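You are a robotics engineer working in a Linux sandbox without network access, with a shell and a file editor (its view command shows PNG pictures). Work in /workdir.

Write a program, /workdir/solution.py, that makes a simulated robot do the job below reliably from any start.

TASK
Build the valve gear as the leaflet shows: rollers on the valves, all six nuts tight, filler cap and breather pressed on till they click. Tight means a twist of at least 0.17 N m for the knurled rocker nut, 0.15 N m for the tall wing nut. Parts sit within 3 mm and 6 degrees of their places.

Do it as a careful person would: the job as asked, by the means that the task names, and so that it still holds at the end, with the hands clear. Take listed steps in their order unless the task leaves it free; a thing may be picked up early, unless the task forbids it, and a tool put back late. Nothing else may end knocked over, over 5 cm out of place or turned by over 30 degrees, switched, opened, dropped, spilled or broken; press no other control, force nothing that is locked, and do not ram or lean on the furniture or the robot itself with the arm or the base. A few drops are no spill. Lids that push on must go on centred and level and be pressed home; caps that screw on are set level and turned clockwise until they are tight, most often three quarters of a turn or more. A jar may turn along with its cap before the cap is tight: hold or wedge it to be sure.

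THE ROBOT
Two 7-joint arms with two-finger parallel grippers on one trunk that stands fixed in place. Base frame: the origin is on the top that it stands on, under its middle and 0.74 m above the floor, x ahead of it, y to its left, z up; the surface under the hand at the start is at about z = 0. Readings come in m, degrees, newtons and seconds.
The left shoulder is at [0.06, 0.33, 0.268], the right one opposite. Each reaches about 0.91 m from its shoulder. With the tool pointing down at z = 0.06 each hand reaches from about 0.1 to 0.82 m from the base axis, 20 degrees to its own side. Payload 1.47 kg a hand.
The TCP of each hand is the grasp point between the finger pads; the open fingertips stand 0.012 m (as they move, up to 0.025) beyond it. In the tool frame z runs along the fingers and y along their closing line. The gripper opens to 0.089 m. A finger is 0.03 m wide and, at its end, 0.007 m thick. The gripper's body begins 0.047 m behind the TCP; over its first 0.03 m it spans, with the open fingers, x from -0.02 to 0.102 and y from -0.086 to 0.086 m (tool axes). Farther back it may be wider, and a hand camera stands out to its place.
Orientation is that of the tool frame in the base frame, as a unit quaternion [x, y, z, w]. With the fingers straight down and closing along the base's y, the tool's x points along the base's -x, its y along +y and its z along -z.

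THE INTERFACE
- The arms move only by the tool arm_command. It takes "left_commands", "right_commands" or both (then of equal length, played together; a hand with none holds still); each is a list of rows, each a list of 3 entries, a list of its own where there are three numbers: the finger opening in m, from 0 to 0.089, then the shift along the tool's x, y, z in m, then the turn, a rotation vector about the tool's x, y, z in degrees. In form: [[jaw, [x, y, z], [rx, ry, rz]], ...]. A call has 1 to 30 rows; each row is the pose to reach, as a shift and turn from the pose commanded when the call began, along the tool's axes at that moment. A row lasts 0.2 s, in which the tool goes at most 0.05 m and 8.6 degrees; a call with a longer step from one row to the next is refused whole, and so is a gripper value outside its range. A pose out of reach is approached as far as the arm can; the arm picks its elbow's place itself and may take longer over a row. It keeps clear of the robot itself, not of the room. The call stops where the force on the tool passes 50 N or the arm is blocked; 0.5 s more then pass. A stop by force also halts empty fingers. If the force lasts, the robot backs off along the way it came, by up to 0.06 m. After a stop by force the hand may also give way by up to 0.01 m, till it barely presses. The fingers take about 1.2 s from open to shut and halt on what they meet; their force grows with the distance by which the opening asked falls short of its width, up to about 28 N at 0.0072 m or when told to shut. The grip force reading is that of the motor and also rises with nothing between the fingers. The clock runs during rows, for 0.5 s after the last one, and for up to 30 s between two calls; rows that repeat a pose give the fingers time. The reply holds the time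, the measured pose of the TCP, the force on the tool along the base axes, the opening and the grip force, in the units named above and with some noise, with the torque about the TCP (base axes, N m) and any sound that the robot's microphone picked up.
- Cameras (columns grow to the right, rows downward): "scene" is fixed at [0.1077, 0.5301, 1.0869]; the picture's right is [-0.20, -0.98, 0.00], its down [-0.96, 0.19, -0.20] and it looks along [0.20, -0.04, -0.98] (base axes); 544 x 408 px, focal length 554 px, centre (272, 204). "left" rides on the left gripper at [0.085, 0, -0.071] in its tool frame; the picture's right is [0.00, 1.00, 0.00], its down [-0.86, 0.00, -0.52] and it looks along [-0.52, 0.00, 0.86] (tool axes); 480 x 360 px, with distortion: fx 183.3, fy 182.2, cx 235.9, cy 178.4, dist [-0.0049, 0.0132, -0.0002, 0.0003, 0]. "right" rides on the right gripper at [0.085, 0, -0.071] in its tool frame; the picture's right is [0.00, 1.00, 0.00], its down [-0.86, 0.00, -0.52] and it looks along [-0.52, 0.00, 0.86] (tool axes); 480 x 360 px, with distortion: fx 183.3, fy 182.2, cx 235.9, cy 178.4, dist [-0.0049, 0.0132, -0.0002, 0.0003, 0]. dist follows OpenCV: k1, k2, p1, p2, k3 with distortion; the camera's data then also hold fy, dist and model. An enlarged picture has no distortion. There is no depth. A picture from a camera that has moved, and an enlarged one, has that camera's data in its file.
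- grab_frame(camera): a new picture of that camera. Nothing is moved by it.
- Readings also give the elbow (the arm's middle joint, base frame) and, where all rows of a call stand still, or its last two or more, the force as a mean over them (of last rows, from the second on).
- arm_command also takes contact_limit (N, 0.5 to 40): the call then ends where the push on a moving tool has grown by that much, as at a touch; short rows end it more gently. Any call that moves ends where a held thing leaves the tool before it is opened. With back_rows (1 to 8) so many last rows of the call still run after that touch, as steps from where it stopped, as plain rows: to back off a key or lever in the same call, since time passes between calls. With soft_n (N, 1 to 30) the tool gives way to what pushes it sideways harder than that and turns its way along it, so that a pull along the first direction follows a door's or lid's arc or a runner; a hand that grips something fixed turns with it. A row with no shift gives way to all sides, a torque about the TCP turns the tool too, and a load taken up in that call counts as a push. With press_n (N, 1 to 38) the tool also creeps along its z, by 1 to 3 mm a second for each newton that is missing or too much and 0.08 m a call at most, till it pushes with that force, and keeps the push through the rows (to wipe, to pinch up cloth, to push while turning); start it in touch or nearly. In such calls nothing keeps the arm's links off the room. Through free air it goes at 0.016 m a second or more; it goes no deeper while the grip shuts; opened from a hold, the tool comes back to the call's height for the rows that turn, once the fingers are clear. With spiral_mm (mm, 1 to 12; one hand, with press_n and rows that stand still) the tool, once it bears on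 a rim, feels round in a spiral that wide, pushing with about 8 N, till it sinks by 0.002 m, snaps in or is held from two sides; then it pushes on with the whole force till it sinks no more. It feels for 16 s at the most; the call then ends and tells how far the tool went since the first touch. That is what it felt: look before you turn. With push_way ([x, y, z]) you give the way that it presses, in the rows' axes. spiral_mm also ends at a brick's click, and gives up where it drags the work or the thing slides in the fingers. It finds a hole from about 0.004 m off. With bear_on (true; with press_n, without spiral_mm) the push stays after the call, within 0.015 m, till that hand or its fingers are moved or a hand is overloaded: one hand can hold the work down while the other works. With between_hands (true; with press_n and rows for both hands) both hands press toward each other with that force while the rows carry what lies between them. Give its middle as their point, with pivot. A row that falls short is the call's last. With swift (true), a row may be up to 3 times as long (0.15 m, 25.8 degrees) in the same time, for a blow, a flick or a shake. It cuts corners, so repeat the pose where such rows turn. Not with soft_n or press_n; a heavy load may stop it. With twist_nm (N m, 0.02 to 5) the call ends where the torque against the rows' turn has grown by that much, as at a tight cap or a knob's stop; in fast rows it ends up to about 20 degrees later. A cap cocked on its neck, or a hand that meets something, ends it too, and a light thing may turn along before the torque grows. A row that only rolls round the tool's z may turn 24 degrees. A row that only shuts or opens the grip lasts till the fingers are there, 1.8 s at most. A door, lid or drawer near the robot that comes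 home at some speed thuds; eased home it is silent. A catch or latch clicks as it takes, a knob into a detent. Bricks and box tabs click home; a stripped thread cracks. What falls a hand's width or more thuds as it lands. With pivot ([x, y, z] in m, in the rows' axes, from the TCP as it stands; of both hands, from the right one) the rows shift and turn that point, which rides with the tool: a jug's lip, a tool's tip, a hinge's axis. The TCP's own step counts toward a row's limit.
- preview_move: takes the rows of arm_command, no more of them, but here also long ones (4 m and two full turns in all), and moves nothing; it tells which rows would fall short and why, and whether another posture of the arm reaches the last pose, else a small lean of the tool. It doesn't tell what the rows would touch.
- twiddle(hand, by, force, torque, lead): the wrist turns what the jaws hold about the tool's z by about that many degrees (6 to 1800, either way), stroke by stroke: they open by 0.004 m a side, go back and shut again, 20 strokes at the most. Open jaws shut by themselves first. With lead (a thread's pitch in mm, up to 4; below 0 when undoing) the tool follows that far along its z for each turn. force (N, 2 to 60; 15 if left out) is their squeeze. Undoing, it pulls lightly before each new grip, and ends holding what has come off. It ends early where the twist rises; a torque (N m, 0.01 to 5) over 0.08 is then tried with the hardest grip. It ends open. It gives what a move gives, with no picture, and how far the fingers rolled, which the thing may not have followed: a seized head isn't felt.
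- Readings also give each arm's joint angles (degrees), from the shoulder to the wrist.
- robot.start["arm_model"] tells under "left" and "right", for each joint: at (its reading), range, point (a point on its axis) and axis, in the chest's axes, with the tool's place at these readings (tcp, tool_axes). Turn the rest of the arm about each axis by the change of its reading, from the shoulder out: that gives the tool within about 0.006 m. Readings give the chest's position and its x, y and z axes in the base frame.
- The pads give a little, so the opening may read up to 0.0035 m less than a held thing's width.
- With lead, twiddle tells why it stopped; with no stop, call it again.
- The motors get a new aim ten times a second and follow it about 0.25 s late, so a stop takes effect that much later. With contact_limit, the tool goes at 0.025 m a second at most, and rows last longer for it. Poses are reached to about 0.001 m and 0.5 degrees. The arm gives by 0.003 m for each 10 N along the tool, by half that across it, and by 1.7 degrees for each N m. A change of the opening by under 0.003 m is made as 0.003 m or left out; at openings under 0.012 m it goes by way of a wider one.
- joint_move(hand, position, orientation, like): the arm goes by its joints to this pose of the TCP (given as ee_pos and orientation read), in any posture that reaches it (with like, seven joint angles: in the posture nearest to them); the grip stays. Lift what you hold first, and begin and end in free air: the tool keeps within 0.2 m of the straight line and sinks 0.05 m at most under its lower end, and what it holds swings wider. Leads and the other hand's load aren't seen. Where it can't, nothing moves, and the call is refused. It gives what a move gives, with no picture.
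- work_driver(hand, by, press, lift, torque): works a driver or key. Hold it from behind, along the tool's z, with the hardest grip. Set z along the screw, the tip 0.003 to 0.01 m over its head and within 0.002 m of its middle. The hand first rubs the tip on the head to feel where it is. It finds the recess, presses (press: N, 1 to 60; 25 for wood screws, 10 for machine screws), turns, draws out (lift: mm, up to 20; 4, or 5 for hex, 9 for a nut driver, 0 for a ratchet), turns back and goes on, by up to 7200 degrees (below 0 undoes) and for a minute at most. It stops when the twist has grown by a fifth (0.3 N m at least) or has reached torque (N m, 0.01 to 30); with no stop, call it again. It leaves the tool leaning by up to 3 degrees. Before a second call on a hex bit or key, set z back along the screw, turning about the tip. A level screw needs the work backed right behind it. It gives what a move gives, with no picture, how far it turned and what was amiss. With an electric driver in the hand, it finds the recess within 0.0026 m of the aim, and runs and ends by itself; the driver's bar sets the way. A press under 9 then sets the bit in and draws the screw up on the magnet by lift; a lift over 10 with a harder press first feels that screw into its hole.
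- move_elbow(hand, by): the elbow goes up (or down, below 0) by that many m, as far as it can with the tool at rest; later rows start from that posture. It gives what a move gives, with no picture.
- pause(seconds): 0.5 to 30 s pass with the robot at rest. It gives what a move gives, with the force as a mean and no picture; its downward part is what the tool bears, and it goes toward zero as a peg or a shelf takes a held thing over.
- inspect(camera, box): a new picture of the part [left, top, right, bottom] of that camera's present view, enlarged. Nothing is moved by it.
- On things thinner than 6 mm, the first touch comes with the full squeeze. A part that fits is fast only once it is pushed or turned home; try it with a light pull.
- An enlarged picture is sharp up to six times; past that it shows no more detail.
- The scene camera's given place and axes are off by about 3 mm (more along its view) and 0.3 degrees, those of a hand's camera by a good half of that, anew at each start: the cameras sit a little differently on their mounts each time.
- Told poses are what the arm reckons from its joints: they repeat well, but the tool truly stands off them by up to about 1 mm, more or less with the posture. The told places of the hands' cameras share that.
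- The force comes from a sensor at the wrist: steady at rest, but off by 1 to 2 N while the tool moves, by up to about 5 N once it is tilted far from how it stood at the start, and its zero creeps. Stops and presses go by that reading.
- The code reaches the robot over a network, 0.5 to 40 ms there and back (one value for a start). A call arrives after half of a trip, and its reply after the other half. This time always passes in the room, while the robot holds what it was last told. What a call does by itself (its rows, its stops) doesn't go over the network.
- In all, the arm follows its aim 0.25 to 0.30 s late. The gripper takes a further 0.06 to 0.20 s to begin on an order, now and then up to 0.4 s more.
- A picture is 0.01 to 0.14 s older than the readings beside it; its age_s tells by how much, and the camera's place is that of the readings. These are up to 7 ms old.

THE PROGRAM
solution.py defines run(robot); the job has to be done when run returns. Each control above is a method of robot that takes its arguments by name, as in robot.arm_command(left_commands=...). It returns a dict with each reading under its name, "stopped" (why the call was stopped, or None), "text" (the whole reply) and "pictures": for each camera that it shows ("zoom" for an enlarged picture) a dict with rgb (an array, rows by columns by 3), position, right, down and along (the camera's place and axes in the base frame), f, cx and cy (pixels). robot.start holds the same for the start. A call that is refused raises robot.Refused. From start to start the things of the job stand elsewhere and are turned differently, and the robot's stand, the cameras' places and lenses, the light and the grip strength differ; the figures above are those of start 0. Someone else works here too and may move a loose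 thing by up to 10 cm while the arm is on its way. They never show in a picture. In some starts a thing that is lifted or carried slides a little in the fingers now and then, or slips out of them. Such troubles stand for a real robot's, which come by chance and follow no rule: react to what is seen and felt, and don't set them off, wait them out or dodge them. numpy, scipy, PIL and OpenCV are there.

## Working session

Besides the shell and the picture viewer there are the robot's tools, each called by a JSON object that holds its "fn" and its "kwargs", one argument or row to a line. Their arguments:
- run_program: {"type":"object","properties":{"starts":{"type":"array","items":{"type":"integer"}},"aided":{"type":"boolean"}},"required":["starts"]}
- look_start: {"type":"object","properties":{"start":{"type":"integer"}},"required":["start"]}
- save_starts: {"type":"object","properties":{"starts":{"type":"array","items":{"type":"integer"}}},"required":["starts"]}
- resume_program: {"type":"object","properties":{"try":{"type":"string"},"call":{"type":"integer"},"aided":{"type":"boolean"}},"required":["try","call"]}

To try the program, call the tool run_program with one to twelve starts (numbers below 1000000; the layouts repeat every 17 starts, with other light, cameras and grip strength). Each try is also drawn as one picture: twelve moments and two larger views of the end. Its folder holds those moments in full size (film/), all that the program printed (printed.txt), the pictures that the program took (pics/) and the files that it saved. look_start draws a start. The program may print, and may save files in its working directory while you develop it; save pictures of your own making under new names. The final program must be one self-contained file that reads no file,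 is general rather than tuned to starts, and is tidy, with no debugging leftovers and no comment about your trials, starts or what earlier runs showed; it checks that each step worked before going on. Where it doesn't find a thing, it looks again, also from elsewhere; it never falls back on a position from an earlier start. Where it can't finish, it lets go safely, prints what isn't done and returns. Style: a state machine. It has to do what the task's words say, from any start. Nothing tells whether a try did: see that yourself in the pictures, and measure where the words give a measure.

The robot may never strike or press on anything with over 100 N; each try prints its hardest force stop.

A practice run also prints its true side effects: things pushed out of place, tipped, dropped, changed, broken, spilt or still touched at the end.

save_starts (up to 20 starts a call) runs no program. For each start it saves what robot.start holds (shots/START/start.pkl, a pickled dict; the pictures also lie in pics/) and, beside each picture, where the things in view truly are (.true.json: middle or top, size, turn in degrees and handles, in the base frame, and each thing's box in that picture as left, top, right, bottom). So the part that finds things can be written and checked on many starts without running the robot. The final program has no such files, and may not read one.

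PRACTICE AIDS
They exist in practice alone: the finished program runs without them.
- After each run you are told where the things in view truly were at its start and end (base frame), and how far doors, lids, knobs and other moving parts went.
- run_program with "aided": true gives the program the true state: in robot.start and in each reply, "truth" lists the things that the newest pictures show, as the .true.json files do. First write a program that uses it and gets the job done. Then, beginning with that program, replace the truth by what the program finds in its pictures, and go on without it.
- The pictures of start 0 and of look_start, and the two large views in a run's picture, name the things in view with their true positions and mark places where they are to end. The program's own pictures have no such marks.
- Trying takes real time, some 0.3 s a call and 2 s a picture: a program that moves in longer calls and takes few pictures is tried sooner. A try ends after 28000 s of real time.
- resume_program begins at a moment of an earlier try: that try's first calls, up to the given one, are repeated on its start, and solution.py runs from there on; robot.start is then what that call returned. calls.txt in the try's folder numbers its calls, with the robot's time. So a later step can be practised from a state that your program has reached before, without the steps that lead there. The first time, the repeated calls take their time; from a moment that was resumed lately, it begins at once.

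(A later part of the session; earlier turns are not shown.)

```bash
cd /workdir; grep -n "fall=" dev/src_026/30_tables.py; for r in 030_start93 030_start94 030_start95 030_start96 030_start98 030_start99 030_start100 026_start85 026_start86 026_start87 026_start88 026_start89 026_start90; do t=$(grep "FASTEN 6 gasket" runs/$r/log.txt | head -1 | cut -d' ' -f1); echo "== $r $t"; awk -v t=$t '$1>t-0.7 && $1<t+3.8' runs/$r/trace.txt | cut -c1-150; done
```

```text
135:               fall=0.013, leeway=-2)
== 030_start93 1590
1590.2 1318 l n10 {'contact_limit': 6} (333.3,292.2,90.0) yaw 90.2 tilt 0.3v w0.0081 F[0.1, 0.8, 1.2] T[0.03, 0.0, -0.03] q[6, -24, 2, 166, 2, 39, 97]
1592.0 1322 l n2  (334.2,292.4,90.1) yaw 90.2 tilt 0.3v w0.0115 F[3.1, 0.6, -1.0] T[0.03, 0.0, -0.01] q[6, -24, 2, 166, 2, 39, 97] 
== 030_start94 1388
1387.6 1221 l n10 {'contact_limit': 6} (282.4,543.4,88.9) yaw 90.4 tilt 0.0v w0.0079 F[-0.1, 0.5, -0.3] T[0.01, -0.1, -0.05] q[-44, -17, 0, 160, 0, 37
1389.5 1225 l n2  (283.3,543.3,89.0) yaw 90.2 tilt 0.1v w0.0112 F[4.6, -0.4, -1.9] T[0.06, -0.14, -0.02] q[-44, -17, 0, 160, 0, 37, 47] 
1391.2 1227 l n6  (281.8,543.2,139.0) yaw 90.3 tilt 0.1v w0.0119 F[-0.4, 0.0, -0.9] T[0.02, -0.07, 0.0] q[-43, -25, 0, 157, 0, 48, 47] 
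== 030_start95 1593
1593.0 1387 l n9 {'contact_limit': 6} (332.7,492.6,90.5) yaw 89.8 tilt 0.4v w0.008 F[1.1, 0.8, -0.6] T[-0.06, 0.15, -0.01] q[-30, -15, -1, 158, 0, 37,
1594.8 1390 l n2  (334.1,492.7,90.7) yaw 89.8 tilt 0.3v w0.0113 F[4.6, 0.2, -1.5] T[-0.04, 0.16, 0.03] q[-30, -15, -1, 158, 0, 37, 60] 
1596.1 1392 l n6  (333.2,492.7,101.8) yaw 90.0 tilt 0.7v w0.0103 F[1.3, 0.6, 0.0] T[-0.04, 0.13, 0.0] q[-30, -16, -1, 157, 0, 40, 59] stops so far: 1,
== 030_start96 1606
1606.3 1362 l n10 {'contact_limit': 6} (282.5,341.8,90.7) yaw 90.2 tilt 0.5v w0.008 F[0.4, 0.8, 0.1] T[-0.01, 0.02, -0.05] q[-31, -46, 36, 173, 33, 52
1608.2 1366 l n2  (283.6,341.7,90.7) yaw 90.1 tilt 0.4v w0.0112 F[3.7, 0.8, -1.5] T[0.0, 0.03, -0.05] q[-31, -45, 36, 173, 33, 51, 64] 
== 030_start98 1455
1454.7 1263 l n10 {'contact_limit': 6} (333.1,492.2,89.9) yaw -90.2 tilt 0.3v w0.0081 F[1.1, -0.2, -0.3] T[0.04, 0.12, 0.0] q[-27, -15, -4, 158, -1, 3
1456.8 1266 l n2  (333.9,492.4,89.9) yaw -90.2 tilt 0.5v w0.0115 F[3.6, -0.6, -1.0] T[0.03, 0.13, -0.02] q[-27, -15, -4, 158, -1, 37, -120] 
1458.6 1267 l n6  (332.7,492.0,139.9) yaw -90.3 tilt 0.4v w0.0121 F[1.1, -0.1, -0.2] T[0.04, 0.13, 0.02] q[-27, -23, -4, 155, -2, 48, -120] 
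== 030_start99 1394
1393.5 1234 l n10 {'contact_limit': 6} (332.3,493.3,89.7) yaw 90.0 tilt 0.8v w0.008 F[2.7, 0.4, 3.5] T[-0.04, -0.13, -0.14] q[-29, -15, -2, 158, 0, 37
1396.2 1239 l n2  (334.0,493.1,90.0) yaw 89.8 tilt 0.8v w0.0112 F[4.3, 0.4, -0.1] T[-0.09, -0.15, -0.02] q[-29, -15, -2, 158, 0, 37, 58] 
1397.5 1241 l n6  (332.4,492.5,100.9) yaw 90.1 tilt 0.5v w0.008 F[-0.7, 1.2, 1.3] T[-0.15, -0.14, -0.02] q[-30, -17, -2, 158, 0, 39, 59] stops so far:
== 030_start100 1469
1469.2 1201 l n9 {'contact_limit': 6} (333.1,492.7,90.4) yaw 89.8 tilt 0.3v w0.008 F[-0.4, 0.6, 0.5] T[0.04, -0.04, -0.02] q[-30, -15, -1, 158, -1, 37
1471.2 1204 l n2  (334.2,493.1,90.1) yaw 89.8 tilt 0.4v w0.0115 F[2.7, -0.3, 1.2] T[0.05, 0.04, -0.03] q[-30, -15, -1, 158, -1, 37, 60] 
== 026_start85 1350
1350.3 992 l n11 {'contact_limit': 6} (333.2,492.3,87.8) yaw -90.0 tilt 0.5v w0.0079 F[-0.1, -2.5, 2.0] T[0.19, 0.02, 0.06] q[-27, -15, -4, 159, -2, 3
1351.4 993 l n2  (333.6,492.2,87.3) yaw -90.2 tilt 0.7v w0.0112 F[3.8, -2.7, -0.7] T[0.12, -0.07, -0.03] q[-27, -15, -4, 159, -2, 36, -119] 
1353.2 994 l n6  (332.5,492.7,137.0) yaw -90.0 tilt 0.3v w0.0119 F[-0.3, -0.7, -0.2] T[0.1, -0.07, 0.0] q[-27, -22, -4, 155, -2, 47, -119] 
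== 026_start86 1434
1434.2 1022 l n11 {'contact_limit': 6} (333.4,393.0,89.4) yaw 89.8 tilt 0.4v w0.008 F[-0.7, 2.9, 3.8] T[-0.05, 0.02, -0.02] q[-35, -25, 25, 165, 17, 3
1435.7 1024 l n2  (334.4,392.9,89.3) yaw 89.8 tilt 0.3v w0.0116 F[2.7, 0.3, -0.7] T[0.01, -0.05, 0.0] q[-35, -25, 25, 165, 17, 39, 65] stops so far: 1
1437.5 1025 l n6  (332.1,391.9,137.3) yaw 89.8 tilt 0.3v w0.012 F[-0.2, -0.4, -0.2] T[0.07, -0.03, 0.01] q[-34, -34, 23, 161, 16, 52, 65] stops so far
== 026_start87 1594
1594.2 1167 l n11 {'contact_limit': 6} (283.6,42.3,88.3) yaw 90.3 tilt 0.6v w0.0081 F[1.6, -0.9, -1.4] T[-0.02, 0.12, -0.11] q[46, -6, 6, 149, 2, 37, 
1595.3 1168 l n2  (284.0,42.2,89.0) yaw 90.3 tilt 0.6v w0.0116 F[2.5, 0.3, -1.2] T[0.1, 0.06, -0.02] q[46, -6, 6, 149, 2, 37, 141] 
1597.0 1169 l n6  (283.6,42.0,138.8) yaw 90.3 tilt 0.6v w0.0119 F[0.4, -0.4, -0.4] T[0.07, 0.08, -0.01] q[46, -12, 6, 146, 2, 47, 140] 
== 026_start88 1342
1341.9 1022 l n11 {'contact_limit': 6} (332.4,493.0,88.6) yaw 89.8 tilt 0.3v w0.008 F[1.8, 1.4, 2.4] T[-0.03, 0.11, 0.04] q[-30, -15, -1, 158, -1, 36,
1343.2 1023 l n2  (333.6,493.0,88.1) yaw 89.7 tilt 0.6v w0.011 F[4.0, 1.6, 1.4] T[-0.06, 0.06, 0.02] q[-30, -14, -1, 158, -1, 37, 60] 
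1345.0 1024 l n6  (331.7,492.3,136.5) yaw 89.8 tilt 0.6v w0.0122 F[0.3, -0.1, -0.5] T[0.01, 0.06, 0.0] q[-30, -22, -1, 155, -1, 48, 60] 
== 026_start89 1761
1761.2 1285 l n11 {'contact_limit': 6} (283.4,442.7,86.6) yaw 90.0 tilt 0.5v w0.0081 F[3.7, 3.8, 2.4] T[-0.17, 0.37, 0.01] q[-26, -31, 0, 171, -1, 40,
1762.3 1286 l n2  (284.5,443.4,86.7) yaw 90.5 tilt 0.5v w0.0109 F[7.9, 2.3, 1.3] T[-0.13, 0.39, 0.05] q[-27, -31, 0, 171, -1, 39, 64] 
1764.1 1287 l n6  (282.3,441.4,136.2) yaw 90.5 tilt 0.5v w0.0121 F[2.4, 0.7, 0.6] T[-0.14, 0.36, 0.0] q[-26, -40, 0, 167, 0, 53, 64] 
== 026_start90 1468
1468.3 1019 l n11 {'contact_limit': 6} (332.8,192.9,86.8) yaw 89.8 tilt 0.6v w0.008 F[-0.6, 1.7, -0.2] T[-0.18, -0.14, 0.0] q[24, -17, 3, 160, 2, 37, 
1469.4 1020 l n2  (333.7,193.1,86.8) yaw 89.9 tilt 0.6v w0.0118 F[1.8, 1.8, -0.3] T[-0.1, -0.09, 0.02] q[24, -17, 3, 160, 2, 37, 115] 
1471.2 1021 l n6  (333.0,192.2,137.1) yaw 89.9 tilt 0.6v w0.0122 F[-1.0, 1.3, -0.1] T[-0.18, -0.15, -0.01] q[25, -25, 2, 157, 1, 48, 116] 
```

```bash
cd /workdir; sed -n 430,530p runs/030_start98/log.txt | cut -c1-250
```

```text
  plan seat (254.0,325.7,112.2) yaw -0.0 tilt 0.0v G (0.0,0.0,90.8) yaw -0.0 tilt 0.0v w 0.0077 open 0.02 1.9
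1681 cpu166 PICK 3 wing nut
  swing (264.9,347.2,209.8) yaw -129.3 tilt 5.9v [  -9.  -65.    6.  166.    3.   74. -136.] -> (254.0,325.7,157.2) yaw -0.0 tilt 0.0v [  53.  -31.  -35.  145.  161.  -62. -149.] 2
  pre-grasp 699 <(254.1,325.8,21.6) yaw 0.3 tilt 0.0 m131 e0.66 t0.92> [0.  0.2 0.2]
  gripped 0.0081 [ 1.6 -0.2  0.1] [-0.3  0.2  0.4]
  true 
  hold 706 <(253.9,325.6,76.4) yaw 0.2 tilt 0.2 m95 e0.46 t0.84> [-0.1  0.1  0. ] [-0.2 -0.   0.1] <(255.9,325.3,68.4) yaw 0.7 tilt 5.6 m109 e0.49 t0.85> [1.9 0.4 8.1] [-0.6  5.6 -0.3]
1705 cpu166 FIT 3 wing nut
  swing (253.6,325.9,167.6) yaw 0.1 tilt 0.3v [  61.  -32.  -42.  149.  155.  -58. -143.] -> (290.0,588.3,219.7) yaw 74.9 tilt 0.2v [-48. -24.   0. 142.  -0.  62.  27.] 2
TROUBLE FIT the arm fell short by 0.046 m: stopped (left hand): the held thing left the tool; the commanded pose is now the measured one
1709 cpu167 RECOVER 3 wing nut
  holding 0.0 thud, thud (459.5,179.6,258.0) yaw 21.8 tilt 61.2v
1710 cpu167 IDENTIFY 3 
known: ather [151, 595, 20] 1.87; r cap [278, 268, 29] 1.57;
1710 cpu167 SEARCH 3 
  swing (218.2,265.6,263.3) yaw -27.9 tilt 7.5v [  75.  -32.  -29.  138.  162.  -78. -152.] -> (216.6,711.8,236.8) yaw -32.4 tilt 24.3v [ -71.  -20.   -5.  140.   26.   50. -121.] 2
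1748 cpu170 IDENTIFY 3 
known: ather [151, 595, 20] 1.87; r cap [278, 268, 29] 1.57;
1748 cpu170 SEARCH 3 
  swing (568.0,734.7,251.3) yaw 163.3 tilt 16.4v [-18.  29. -23.  80.  -2.  62. 127.] -> (43.8,179.0,255.3) yaw 118.3 tilt 12.0v [ 114.  -63.  -17.  154.   -6.   96. -135.] 1
  swing (44.3,179.2,255.4) yaw 118.3 tilt 11.9v [ 113.  -63.  -16.  154.   -6.   96. -136.] -> (556.4,204.4,255.1) yaw 28.3 tilt 12.0v [ 16.   1.   2. 114. -10.  57.  51.] 1
  swing (556.3,204.2,255.2) yaw 27.8 tilt 12.4v [ 24.   1.  -6. 114. -10.  57.  50.] -> (-45.5,485.6,255.1) yaw 27.8 tilt 12.0v [-102.  -66.  -24.  156.  -10.   87.  -85.] 1
  swing (-45.7,485.8,255.0) yaw 27.8 tilt 12.0v [-100.  -68.  -25.  156.  -11.   88.  -82.] -> (258.1,499.7,226.8) yaw -62.8 tilt 9.2v [ -39.  -53.    0.  160.   -2.   64. -101.] 1
  on head 764 wing nut <(272.6,590.6,10.0) yaw 89.2 tilt 81.9 m178 e0.40 t0.96> <(330.8,577.4,121.7) yaw -90.2 tilt 80.8 m145 e0.42 t0.97> <(258.1,579.4,115.7) yaw 26.5 tilt 10.0 m46 e0.41 t0.91>
1798 cpu181 IDENTIFY 3 
known: ather [151, 595, 20] 1.87; r cap [278, 268, 29] 1.57;
  swing (257.8,499.6,227.5) yaw -62.6 tilt 9.1v [ -38.  -53.   -0.  160.   -3.   64. -101.] -> (322.3,650.7,152.8) yaw -60.5 tilt 16.3v [ -50.    4.    0.  115.   -2.   77. -109.] 1
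  examined wing nut [767, 769] <(276.4,588.9,-28.9) yaw 89.9 tilt 58.0 m123 e0.59 t0.89> from (272.6,590.6,10.0) yaw 89.2 tilt 81.9
  third view 771 <(277.5,587.9,-31.7) yaw 89.6 tilt 56.5 m134 e0.45 t0.80>
1814 cpu184 IDENTIFY 3 
known: ather [151, 595, 20] 1.87; r cap [278, 268, 29] 1.57;
1814 cpu184 CHOOSE 3 
1814 cpu184 MEASURE 3 wing nut
1814 cpu184 PLAN 3 wing nut
TROUBLE PLAN no grasp reaches the wing nut
1814 cpu185 RECOVER 3 wing nut
1818 cpu185 CHOOSE 3 wing nut
1818 cpu185 MEASURE 3 wing nut
  examined wing nut [774, 776] <(264.6,602.4,21.5) yaw 80.6 tilt 87.3v m88 e0.34 t0.78> from (277.5,587.9,5.8) yaw 89.6 tilt 56.5
   recognised [774, 776] 50 wing nut <(315.1,604.9,-19.8) yaw -0.1 tilt 3.2 m67 e0.42 t0.61> g nut:67 ather:58
  third view 778 <(314.2,605.3,-19.5) yaw 0.1 tilt 3.3 m60 e0.40 t0.47>
1830 cpu192 PLAN 3 wing nut
  plan move (332.1,600.5,86.5) yaw 4.8 tilt 55.7v G (18.8,0.0,86.0) yaw -0.0 tilt 56.3v w 0.0077 open 0.016 6.2
1830 cpu194 PICK 3 wing nut
  pre-grasp 781 <(312.9,603.5,0.6) yaw -2.3 tilt 3.3 m-61 e0.23 t0.17> [-1.3 -1.8  0.2]
TROUBLE PICK the wing nut is no longer where it was
1836 cpu194 RECOVER 3 wing nut
1839 cpu194 CHOOSE 3 wing nut
1839 cpu194 MEASURE 3 wing nut
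  examined wing nut [784, 786] <(310.8,603.6,-12.1) yaw -0.0 tilt 0.2 m61 e0.40 t0.52> from (314.2,605.3,0.4) yaw 0.1 tilt 3.3
   recognised [784, 786] 50 wing nut <(263.4,605.8,4.6) yaw 78.3 tilt 88.2 m92 e0.32 t0.70> g nut:92 ather:31
1844 cpu200 PLAN 3 wing nut
  plan seat (310.9,603.9,95.4) yaw -0.0 tilt 0.2v G (-0.0,0.0,95.4) yaw 0.0 tilt 0.0v w 0.0077 open 0.012 1.4
1844 cpu202 PICK 3 wing nut
  pre-grasp 789 <(313.1,603.7,-0.0) yaw -0.2 tilt 0.1 m52 e0.54 t0.53> [ 2.3  0.1 -0.1]
  gripped 0.0 [ 0.9  0.1 -0.4] [ 0.  -0.   0.1]
TROUBLE PICK the fingers did not close on the wing nut
1861 cpu203 RECOVER 3 wing nut
1863 cpu203 CHOOSE 3 wing nut
1863 cpu203 MEASURE 3 wing nut
  examined wing nut [796, 798] <(308.6,603.1,13.1) yaw -0.0 tilt 0.0 m54 e0.43 t0.44> from (313.1,603.7,-0.0) yaw -0.2 tilt 0.1
   recognised [796, 798] 50 wing nut <(264.7,604.5,2.6) yaw 78.5 tilt 84.1 m87 e0.29 t0.70> g nut:87 ather:12
1868 cpu208 CHOOSE 3 wing nut
1868 cpu208 SEARCH 3 wing nut
  swing (269.9,579.4,254.8) yaw 48.4 tilt 12.0v [-37. -41. -11. 150.  -9.  58.   6.] -> (-68.1,409.7,182.1) yaw 61.2 tilt 44.7v [-136.  -32.  -35.  151.    5.   96. -109.] 1
  swing (-68.0,410.2,182.3) yaw 61.2 tilt 44.8v [-131.  -32.  -39.  153.    4.   92. -108.] -> (107.5,159.3,253.5) yaw 14.1 tilt 16.0v [ 50. -51.  20. 149.   9.  95.  75.] 1
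  swing (463.5,130.2,229.8) yaw -33.4 tilt 31.5v [ 57.   4. -17. 115. -29.  75.  16.] -> (-91.5,840.2,200.5) yaw -87.8 tilt 39.9v [-118.   38.   -1.   71.   27.  101.  157.] 1
  swing (-91.2,840.4,201.6) yaw -87.8 tilt 39.7v [-116.   38.   -5.   71.   28.  102.  156.] -> (225.0,230.0,257.7) yaw -89.2 tilt 13.1v [ 41. -74.   1. 162.  -8.  82. -47.] 1
  swing (541.0,201.4,256.6) yaw -90.5 tilt 12.6v [ 37.  -4. -20. 120.  -7.  52. -70.] -> (-101.9,617.6,237.4) yaw -135.0 tilt 28.5v [-126.   -8.   -4.  124.   14.   89.   89.] 1
  swing (-103.4,616.8,237.3) yaw -134.9 tilt 28.7v [-122.   -8.   -8.  123.   14.   89.   88.] -> (537.7,800.4,254.8) yaw 0.1 tilt 12.0v [-47.  34.  -0.  68.  10.  70. -50.] 1
1936 cpu213 IDENTIFY 3 wing nut
known: ather [151, 595, 20] 1.87; r cap [278, 268, 29] 1.57;
1936 cpu213 SEARCH 3 wing nut
  swing (324.6,282.4,254.2) yaw 4.5 tilt 12.0v [-45. -74.  38. 154.  41.  84. -25.] -> (178.9,236.1,257.1) yaw 93.0 tilt 13.6v [ -5. -64.  20. 152.  19. 103.  97.] 1
  swing (179.0,236.4,257.2) yaw 93.1 tilt 13.6v [ -6. -64.  20. 152.  19. 103.  97.] -> (171.9,429.8,255.1) yaw -176.9 tilt 12.0v [-48. -62.  10. 155.   1.  96. 139.] 1
  on head 862 wing nut <(270.8,589.0,13.4) yaw 94.1 tilt 88.6v m182 e0.41 t0.93> <(315.6,388.7,37.9) yaw -79.5 tilt 85.3v m113 e0.45 t0.82> <(273.1,438.8,118.0) yaw 88.7 tilt 2.6 m82 e0.43 t0.78> <(306.5,443.4,111.6) yaw 91.0 tilt 6.1 m59 e0.32 t0.94
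1970 cpu224 IDENTIFY 3 wing nut
known: ather [151, 595, 20] 1.87; r cap [278, 268, 29] 1.57;
  swing (292.4,377.5,186.6) yaw 92.1 tilt 30.0v [-30. -59.  44. 164.   7.  65.  85.] -> (311.7,568.4,161.3) yaw 92.1 tilt 6.0v [-48. -18.   2. 140.   5.  64.  44.] 1
  examined wing nut [866, 868] <(316.5,595.4,-23.1) yaw 0.2 tilt 0.8 m77 e0.77 t0.47> from (270.8,589.0,13.4) yaw 94.1 tilt 88.6v
   recognised [866, 868] 50 wing nut <(322.3,605.0,-17.5) yaw 180.0 tilt 4.7 m7 e0.42 t0.31> g nut:7 ather:3
1986 cpu232 IDENTIFY 3 wing nut
known: ather [151, 595, 20] 1.87; r cap [278, 268, 29] 1.57;
1986 cpu232 CHOOSE 3 wing nut
1986 cpu232 MEASURE 3 wing nut
1986 cpu232 PLAN 3 wing nut
  plan move (334.1,595.7,85.7) yaw -0.1 tilt 55.5v G (18.8,0.0,85.4) yaw -0.0 tilt 56.3v w 0.0077 open 0.016 6.1
1986 cpu234 PICK 3 wing nut
  pre-grasp 872 <(314.8,593.9,0.8) yaw -1.3 tilt 0.8 m-6 e0.35 t0.19> [-1.7 -1.4  0.7]
  gripped 0.0 [ 1.3  0.2 -0.4] [ 0.1  0.3 -0.3]
TROUBLE PICK the fingers did not close on the wing nut
2006 cpu234 RECOVER 3 wing nut
2008 cpu234 CHOOSE 3 wing nut
2008 cpu234 MEASURE 3 wing nut
  swing (365.3,593.4,109.4) yaw -1.7 tilt 55.2v [-44.  38.  22.  95. -31. 104. -14.] -> (290.7,596.0,188.2) yaw -1.6 tilt 6.0v [-48. -17.   1. 139.  -4.  63. -46.] 1
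  examined wing nut [881, 883] <(311.9,594.2,-12.4) yaw -1.2 tilt 0.6 m-32 e0.40 t0.11> from (314.8,593.9,0.8) yaw -1.3 tilt 0.8
   recognised [881, 883] 50 wing nut <(343.1,602.6,-10.8) yaw -2.0 tilt 20.2 m99 e0.42 t0.63> g nut:99 ather:30
  third view 885 <(343.3,602.6,-10.6) yaw -2.0 tilt 20.7 m76 e0.35 t0.51>
2022 cpu240 PLAN 3 wing nut
  plan move (321.8,602.3,98.9) yaw 178.3 tilt 1.9v G (14.0,0.0,97.8) yaw 180.0 tilt 22.5v w 0.0077 open 0.012 5.9
2022 cpu242 PICK 3 wing nut
```

View /workdir/runs/030_start98/film.png

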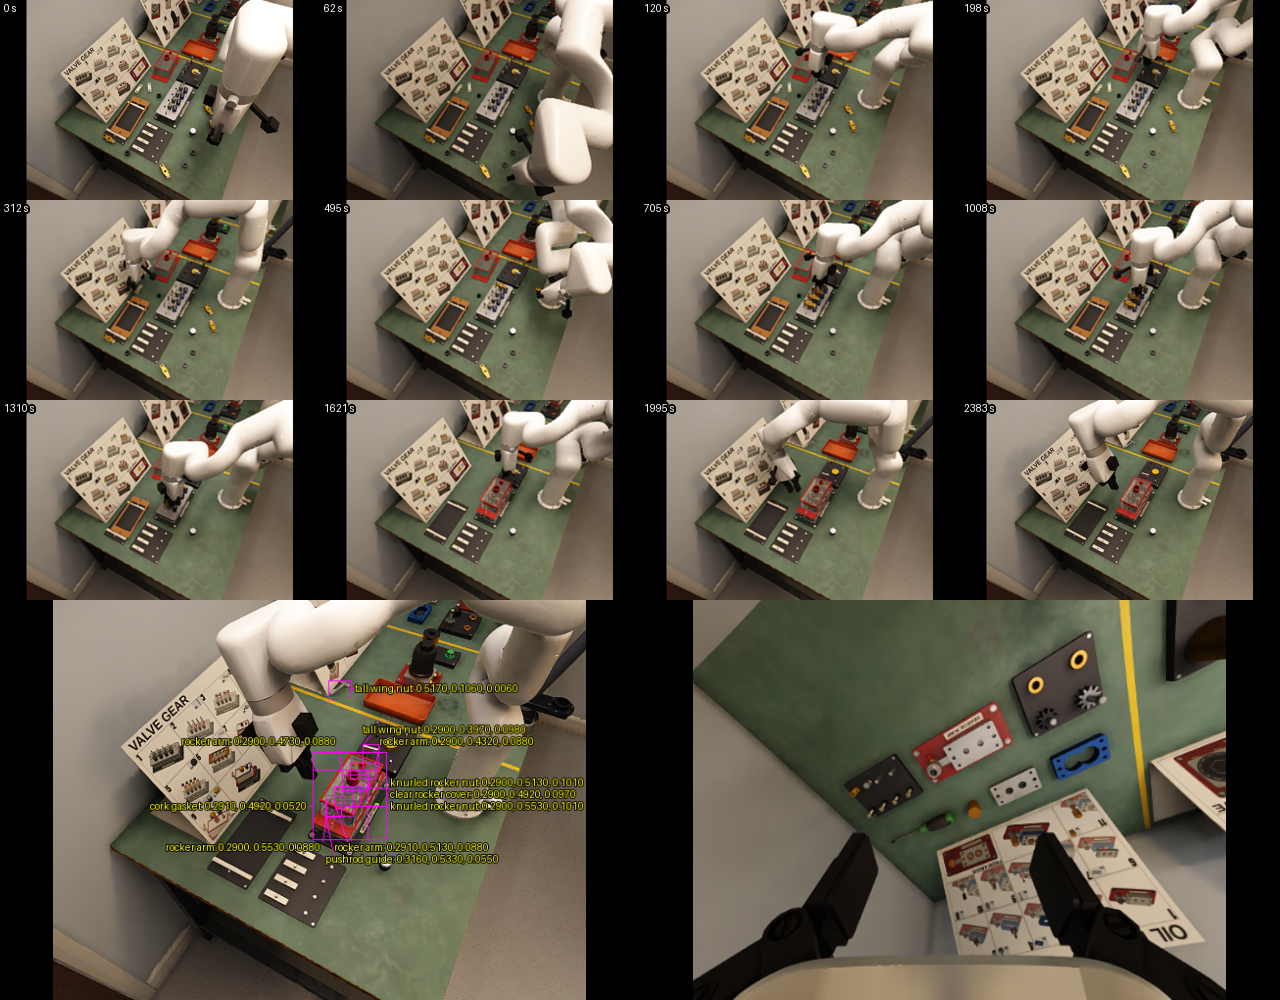

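```bash
cd /workdir; cat dev/src/55_moves.py
```

```text
# ---------------------------------------------------------------- moving and looking

def between(start, end, fraction):
    turned = spin(fraction * spin_of(end @ inverse(start)))
    return pose(start[:3, 3] + fraction * (end[:3, 3] - start[:3, 3]), turned @ start[:3, :3])


def line(start, end, step=0.04, degrees=7.5):
    """Tool poses from start to end, a row apart, with a gentle start and stop."""
    count = int(np.ceil(max(span(end[:3, 3], start[:3, 3]) / step, span(spin_of(end @ inverse(start))) / degrees, 1)))
    return [between(start, end, f) for f in (np.append(np.arange(count) + 0.5, count) / count if count > 1 else [1.0])]


def raised(T, height):
    return shift(z=max(0.0, height - T[2, 3])) @ T


def swung(a, b):
    """The least rotation that takes direction a to direction b."""
    axis = np.cross(a, b)
    return pose(axes=spin(unit(axis if span(axis) > 1e-9 else np.cross(a, (0.3, 0.5, 0.8))) * angle(a, b)))


def stops_on(poses, at):
    """Where to stop next on a way through poses, the best first: as far on as the way is fairly straight."""
    gone = np.cumsum([0] + [span(a[:3, 3], b[:3, 3]) for a, b in zip(poses, poses[1:])])
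    return sorted(range(len(poses) - 1, at, -2), key=lambda i: abs(gone[i] - gone[at] - 0.3))


class Arm:
    """One arm with its gripper and camera."""

    def __init__(self, robot, side, bench):
        self.robot, self.side, self.bench = robot, side, bench
        self.chain, self.mount = Chain(robot.start, side), pose()
        self.lens = robot.start["pictures"][side]
        self.load = self.hold = self.held_width = None  # the part in the fingers, its pose in the tool frame, its width
        self.sounds = ""
        self.read(robot.start)
        self.aim, self.opening = self.T, min(self.width, WIDEST)  # what was last commanded

    def read(self, reply):
        side = self.side
        self.T = pose(reply[side + "_ee_pos"], Rotation.from_quat(reply[side + "_orientation"]).as_matrix())
        self.q = np.array(reply[side + "_joint angles"])
        self.width, self.force = reply[side + "_width"], np.array(reply[side + "_wrist_force"])
        self.reply, self.torque = reply, np.array(reply[side + "_torque"])
        self.sounds += str(reply.get("heard") or "")
        if self.load:
            self.load.T = self.T @ self.hold

    def call(self, control, aim=None, **arguments):
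        """Calls a control that moves the arm, and keeps track of the commanded pose, which rows start from."""
        try:
            self.read(getattr(self.robot, control)(**arguments))
        except self.robot.Refused as refusal:
            raise Trouble(f"{control} was refused: {refusal}") from refusal
        followed = aim is not None and not self.reply["stopped"] and self.off(aim) < 0.003
        self.aim = between(aim, self.T, 0.25) if followed else self.T
        return self.reply

    def rows(self, rows, **options):
        """Plays rows of (opening, shift, turn) given in the tool's present axes."""
        opening, step, turned = rows[-1]
        commands = [[float(jaw), [float(v) for v in a], [float(v) for v in b]] for jaw, a, b in rows]
        self.call("arm_command", self.aim @ pose(step, spin(turned)), **{self.side + "_commands": commands}, **options)
        self.opening = opening
        trace(self, rows, options)  #DBG
        return self.reply

    def follow(self, poses, opening=None, **options):
        opening = self.opening if opening is None else opening
        while True:
            count = 1
            while count < min(30, len(poses)) and span(spin_of(inverse(self.aim) @ poses[count])) < 165:
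                count += 1
            steps, poses = [inverse(self.aim) @ T for T in poses[:count]], poses[count:]
            reply = self.rows([(opening, step[:3, 3], spin_of(step)) for step in steps], **options)
            if reply["stopped"] or not poses or self.off(poses[0]) > 0.06:
                return reply
            poses = line(self.aim, poses[0]) + poses[1:]

    def off(self, T):
        """How far the tool is from T, a degree counting as 2 mm."""
        return max(span(self.T[:3, 3], T[:3, 3]), 2 * MM * span(spin_of(inverse(self.T) @ T)))

    def arrive(self, T):
        if self.reply["stopped"] or self.off(T) > 0.02:
            raise Trouble(f"the arm fell short by {self.off(T):.3f} m: {self.reply['stopped']}")

    def go(self, T, opening=None, step=0.04):
        self.follow(line(self.aim, T, step) + [T], opening)
        self.arrive(T)

    def feel(self, T, limit, step=0.002):
        """Goes slowly towards T and tells whether a touch stopped it."""
        return bool(self.follow(line(self.aim, T, step, 2) + [T], contact_limit=limit)["stopped"])

    def reaches(self, T, opening):
        """Whether the robot itself finds a posture for T that keeps clear of its own body."""
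        step = inverse(self.aim) @ T
        row = [opening, step[:3, 3].tolist(), spin_of(step).tolist()]
        text = self.robot.preview_move(**{self.side + "_commands": [row]})["text"]
        if "short by" in text: say('  preview', show(T), text[:400].replace('\n', ' | '))  #DBG
        return "short by" not in text or ("another posture" in text and "no clear" not in text)

    def jaw(self, opening):
        return self.rows([(opening, (0, 0, 0), (0, 0, 0))] * 2)

    def push(self, force, turns=(0,) * 5, **options):
        """Presses straight down, standing still or turning about the vertical."""
        down = -self.T[2, :3]
        return self.rows([(self.opening, (0, 0, 0), a * down) for a in turns], press_n=force, push_way=down.tolist(),
                         **options)

    def body(self, opening=None):
        """The gripper and its load in the tool frame."""
        solids = gripper(round(max(self.width, opening or 0) / MM))
        return solids + self.load.shape.solids.at(self.hold) if self.load else solids

    def is_clear(self, poses, body, obstacles):
        """Whether the hand keeps off all things on this way; over its two ends it may pass closer."""
        ends = [(T[:2, 3], min(obstacles.gap(body.at(T)) - MM, 0.005)) for T in (poses[0], poses[-1])]
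        return all(obstacles.gap(body.at(T)) >= min([0.015] + [gap + 0.15 * span(T[:2, 3], at) for at, gap in ends])
                   for T in poses[1:-1])

    def strain_along(self, poses):
        """The worst strain on the way if the joints follow these poses by least steps, and the last posture."""
        way = [self.q]
        for T in poses:
            q, reached = self.chain.solve(T, way[-1][None], 6)
            if not reached[0]:
                return np.inf, self.q
            way.append(q[0])
        return self.chain.strain(np.array(way[1:])).max(), way[-1]

    def travel(self, T, then=(), opening=None):
        """Goes through free air to T, in a posture from which the poses in then can be reached as well."""
        body, obstacles = self.body(opening), self.bench.obstacles(self.load)
        strain = self.chain.postures([[T, *then]], self.q)[1][0]
        if strain > HARD:
            raise Trouble("no posture reaches there")
        allowed, start, awkward = max(strain, self.chain.strain(self.q[None])[0]) + 0.5, self.aim, []
        for height in (0, 0.1, 0.16, 0.22):
            corners = [start, raised(start, height), raised(T, height), T]
            legs = [(a, b) for a, b in zip(corners, corners[1:]) if not np.allclose(a, b)]
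            way = [start] + [step for a, b in legs for step in line(a, b)]
            if len(way) < 26 and self.is_clear([start] + [s for a, b in legs for s in line(a, b, 0.015)], body, obstacles):
                worst, q = self.strain_along(way + [s for a, b in zip((T, *then), then) for s in line(a, b)])
                if worst <= allowed and self.chain.strain(q[None])[0] <= strain + 0.5:
                    if self.follow(way[1:] + [T], opening)["stopped"] or self.off(T) < 0.02:
                        return self.arrive(T)
                    awkward = []
                    break
                if worst < HARD:
                    awkward.append(way)
        if not self.swing(T, then, opening, body, obstacles):
            if not awkward:
                raise Trouble("no clear way leads there")
            self.follow(awkward[0][1:] + [T], opening)
            self.arrive(T)

    def swing(self, T, then, opening, body, obstacles):
        """Travels by the joints, well above the work, where straight moves would wind the arm up; false if it cannot."""
        ways = []
        for height, back in itertools.product((0.2, 0.27, 0.36), (0.0, 0.06, 0.11)):
            begin, end = (raised(P @ shift(z=-back * (P[2, 3] < height)), height) for P in (self.aim, T))
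            rise, first = self.strain_along(line(self.aim, begin))
            (last,), (strain,) = self.chain.postures([[end, T, *then]], first)
            cost = max(rise, strain) + self.chain.strain(last[None])[0] + 0.2 * len(ways)
            if cost == np.inf:
                continue
            for legs in itertools.islice(self.chain.ways(first, last), 8):
                poses = list(self.chain.frames(np.vstack(legs))[0])
                if self.is_clear(line(self.aim, begin) + poses + line(end, T), body, obstacles):
                    ways.append((cost, begin, legs))
                    break
            if ways and ways[-1][0] < 2:
                break
        if not ways:
            return False
        _, begin, legs = min(ways, key=lambda way: way[0])
        say('  swing', show(self.T), np.round(self.q), '->', show(T), np.round(legs[-1][-1]), len(legs))  #DBG
        if self.off(begin) > 0.01:
            self.follow(line(self.aim, begin))
        for joints in legs:
            self.follow_joints(joints)
        self.go(T, opening)
        return True

    def follow_joints(self, joints):
        """Goes through a row of postures, with stops that keep the tool to their way; by rows where that is refused."""
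        poses, at = self.chain.frames(joints)[0], 0
        while at < len(joints) - 1:
            stop = next((i for i in stops_on(poses, at)[:5] if self.joint_move(poses[i], joints[i])), None)
            if stop is None:
                stop = min(at + 3, len(joints) - 1)
                self.go(poses[stop])
            at = stop

    def joint_move(self, T, posture):
        """Goes by the joints to T; false if the robot refuses."""
        try:
            self.call("joint_move", hand=self.side, position=T[:3, 3].tolist(), like=posture.tolist(),
                      orientation=Rotation.from_matrix(T[:3, :3]).as_quat().tolist())
        except Trouble as trouble:
            open('trace.txt', 'a').write(f'refused {np.round(posture)} {show(T)} {trouble}\n')  #DBG
            return False
        trace(self, [], f'joint_move {np.round(posture)}')  #DBG
        self.arrive(T)
        return True

    def picture(self, points=None, margin=0.0):
        """A picture from where the camera is, enlarged to hold the points with a margin round them."""
        if points is None:
            reply = self.robot.grab_frame(camera=self.side)
        else:
            whole = Picture(self.lens, self.T, self.width, self.mount)
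            whole.T = self.T @ CAMERA
            pixels = np.clip(whole.project(points), 0, whole.size)
            half = (pixels.max(0) - pixels.min(0)) / 2 + margin * whole.scale(np.mean(points, 0))
            half = np.array([4, 3]) * int(np.clip(np.ceil(max(half / (4, 3))), 10, whole.size[1] // 6))
            middle = np.clip(np.round((pixels.max(0) + pixels.min(0)) / 2), half, whole.size - half)
            box = [int(v) for v in (*(middle - half), *(middle + half))]
            reply = self.robot.inspect(camera=self.side, box=box)
        data = reply["pictures"][self.side if points is None else "zoom"]
        picture = Picture(data, self.T, self.width, self.mount)
        note_picture(self, picture, reply)  #DBG
        return picture

    def look(self, points, distance, margin, unlike=(), yaw=None, opening=None, at=None):
        """Takes the camera to where it sees the points from above, but unlike from some earlier eyes; takes a picture."""
        middle, solids = points.mean(0), self.bench.solids(at)
        sights = [-Z] + [spin(Z * a) @ spin(Y * lean) @ -Z for lean in (18, 36) for a in range(0, 360, 45)]
        views = []
        for sight in sights:
            eye = middle - distance * sight
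            cost = abs(angle(sight, -Z) - 18 * isinstance(at, Part)) / 50 + 4 * solids.hide(points, eye).mean() + sum(
                2.5 * max(0.0, 1 - angle(sight, middle - earlier) / 33) for earlier in unlike)
            for heading in (yaw_of(self.T) if yaw is None else yaw) + np.arange(0, 360, 45):
                R = swung(-Z, sight) @ tool_down(heading, 12)
                T = pose(eye - carry(R, CAMERA[:3, 3])) @ R
                turned = span(spin_of(T @ inverse(self.T))) if yaw is None else 2 * abs(wrap(heading - yaw))
                views.append((cost + turned / 200 + angle(T[:3, 2], -Z) / 100, T))
        views = sorted(views, key=lambda view: view[0])[:70]
        postures, strains = self.chain.postures([[T] for _, T in views], self.q)
        body, obstacles, tries = self.body(opening), self.bench.obstacles(self.load), 0
        for i in np.argsort([cost for cost, _ in views] + 0.7 * strains + effort(self.q, postures)):
            if strains[i] < 2.5 and tries < 4 and obstacles.gap(body.at(views[i][1])) > 0.018:
                try:
                    self.travel(views[i][1], opening=opening)
                    return self.picture(points, margin)
                except Trouble as trouble:
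                    say('view failed', trouble)  #DBG
                    tries += 1
        raise Trouble("the camera cannot be brought there")


HARD = 4.0
```

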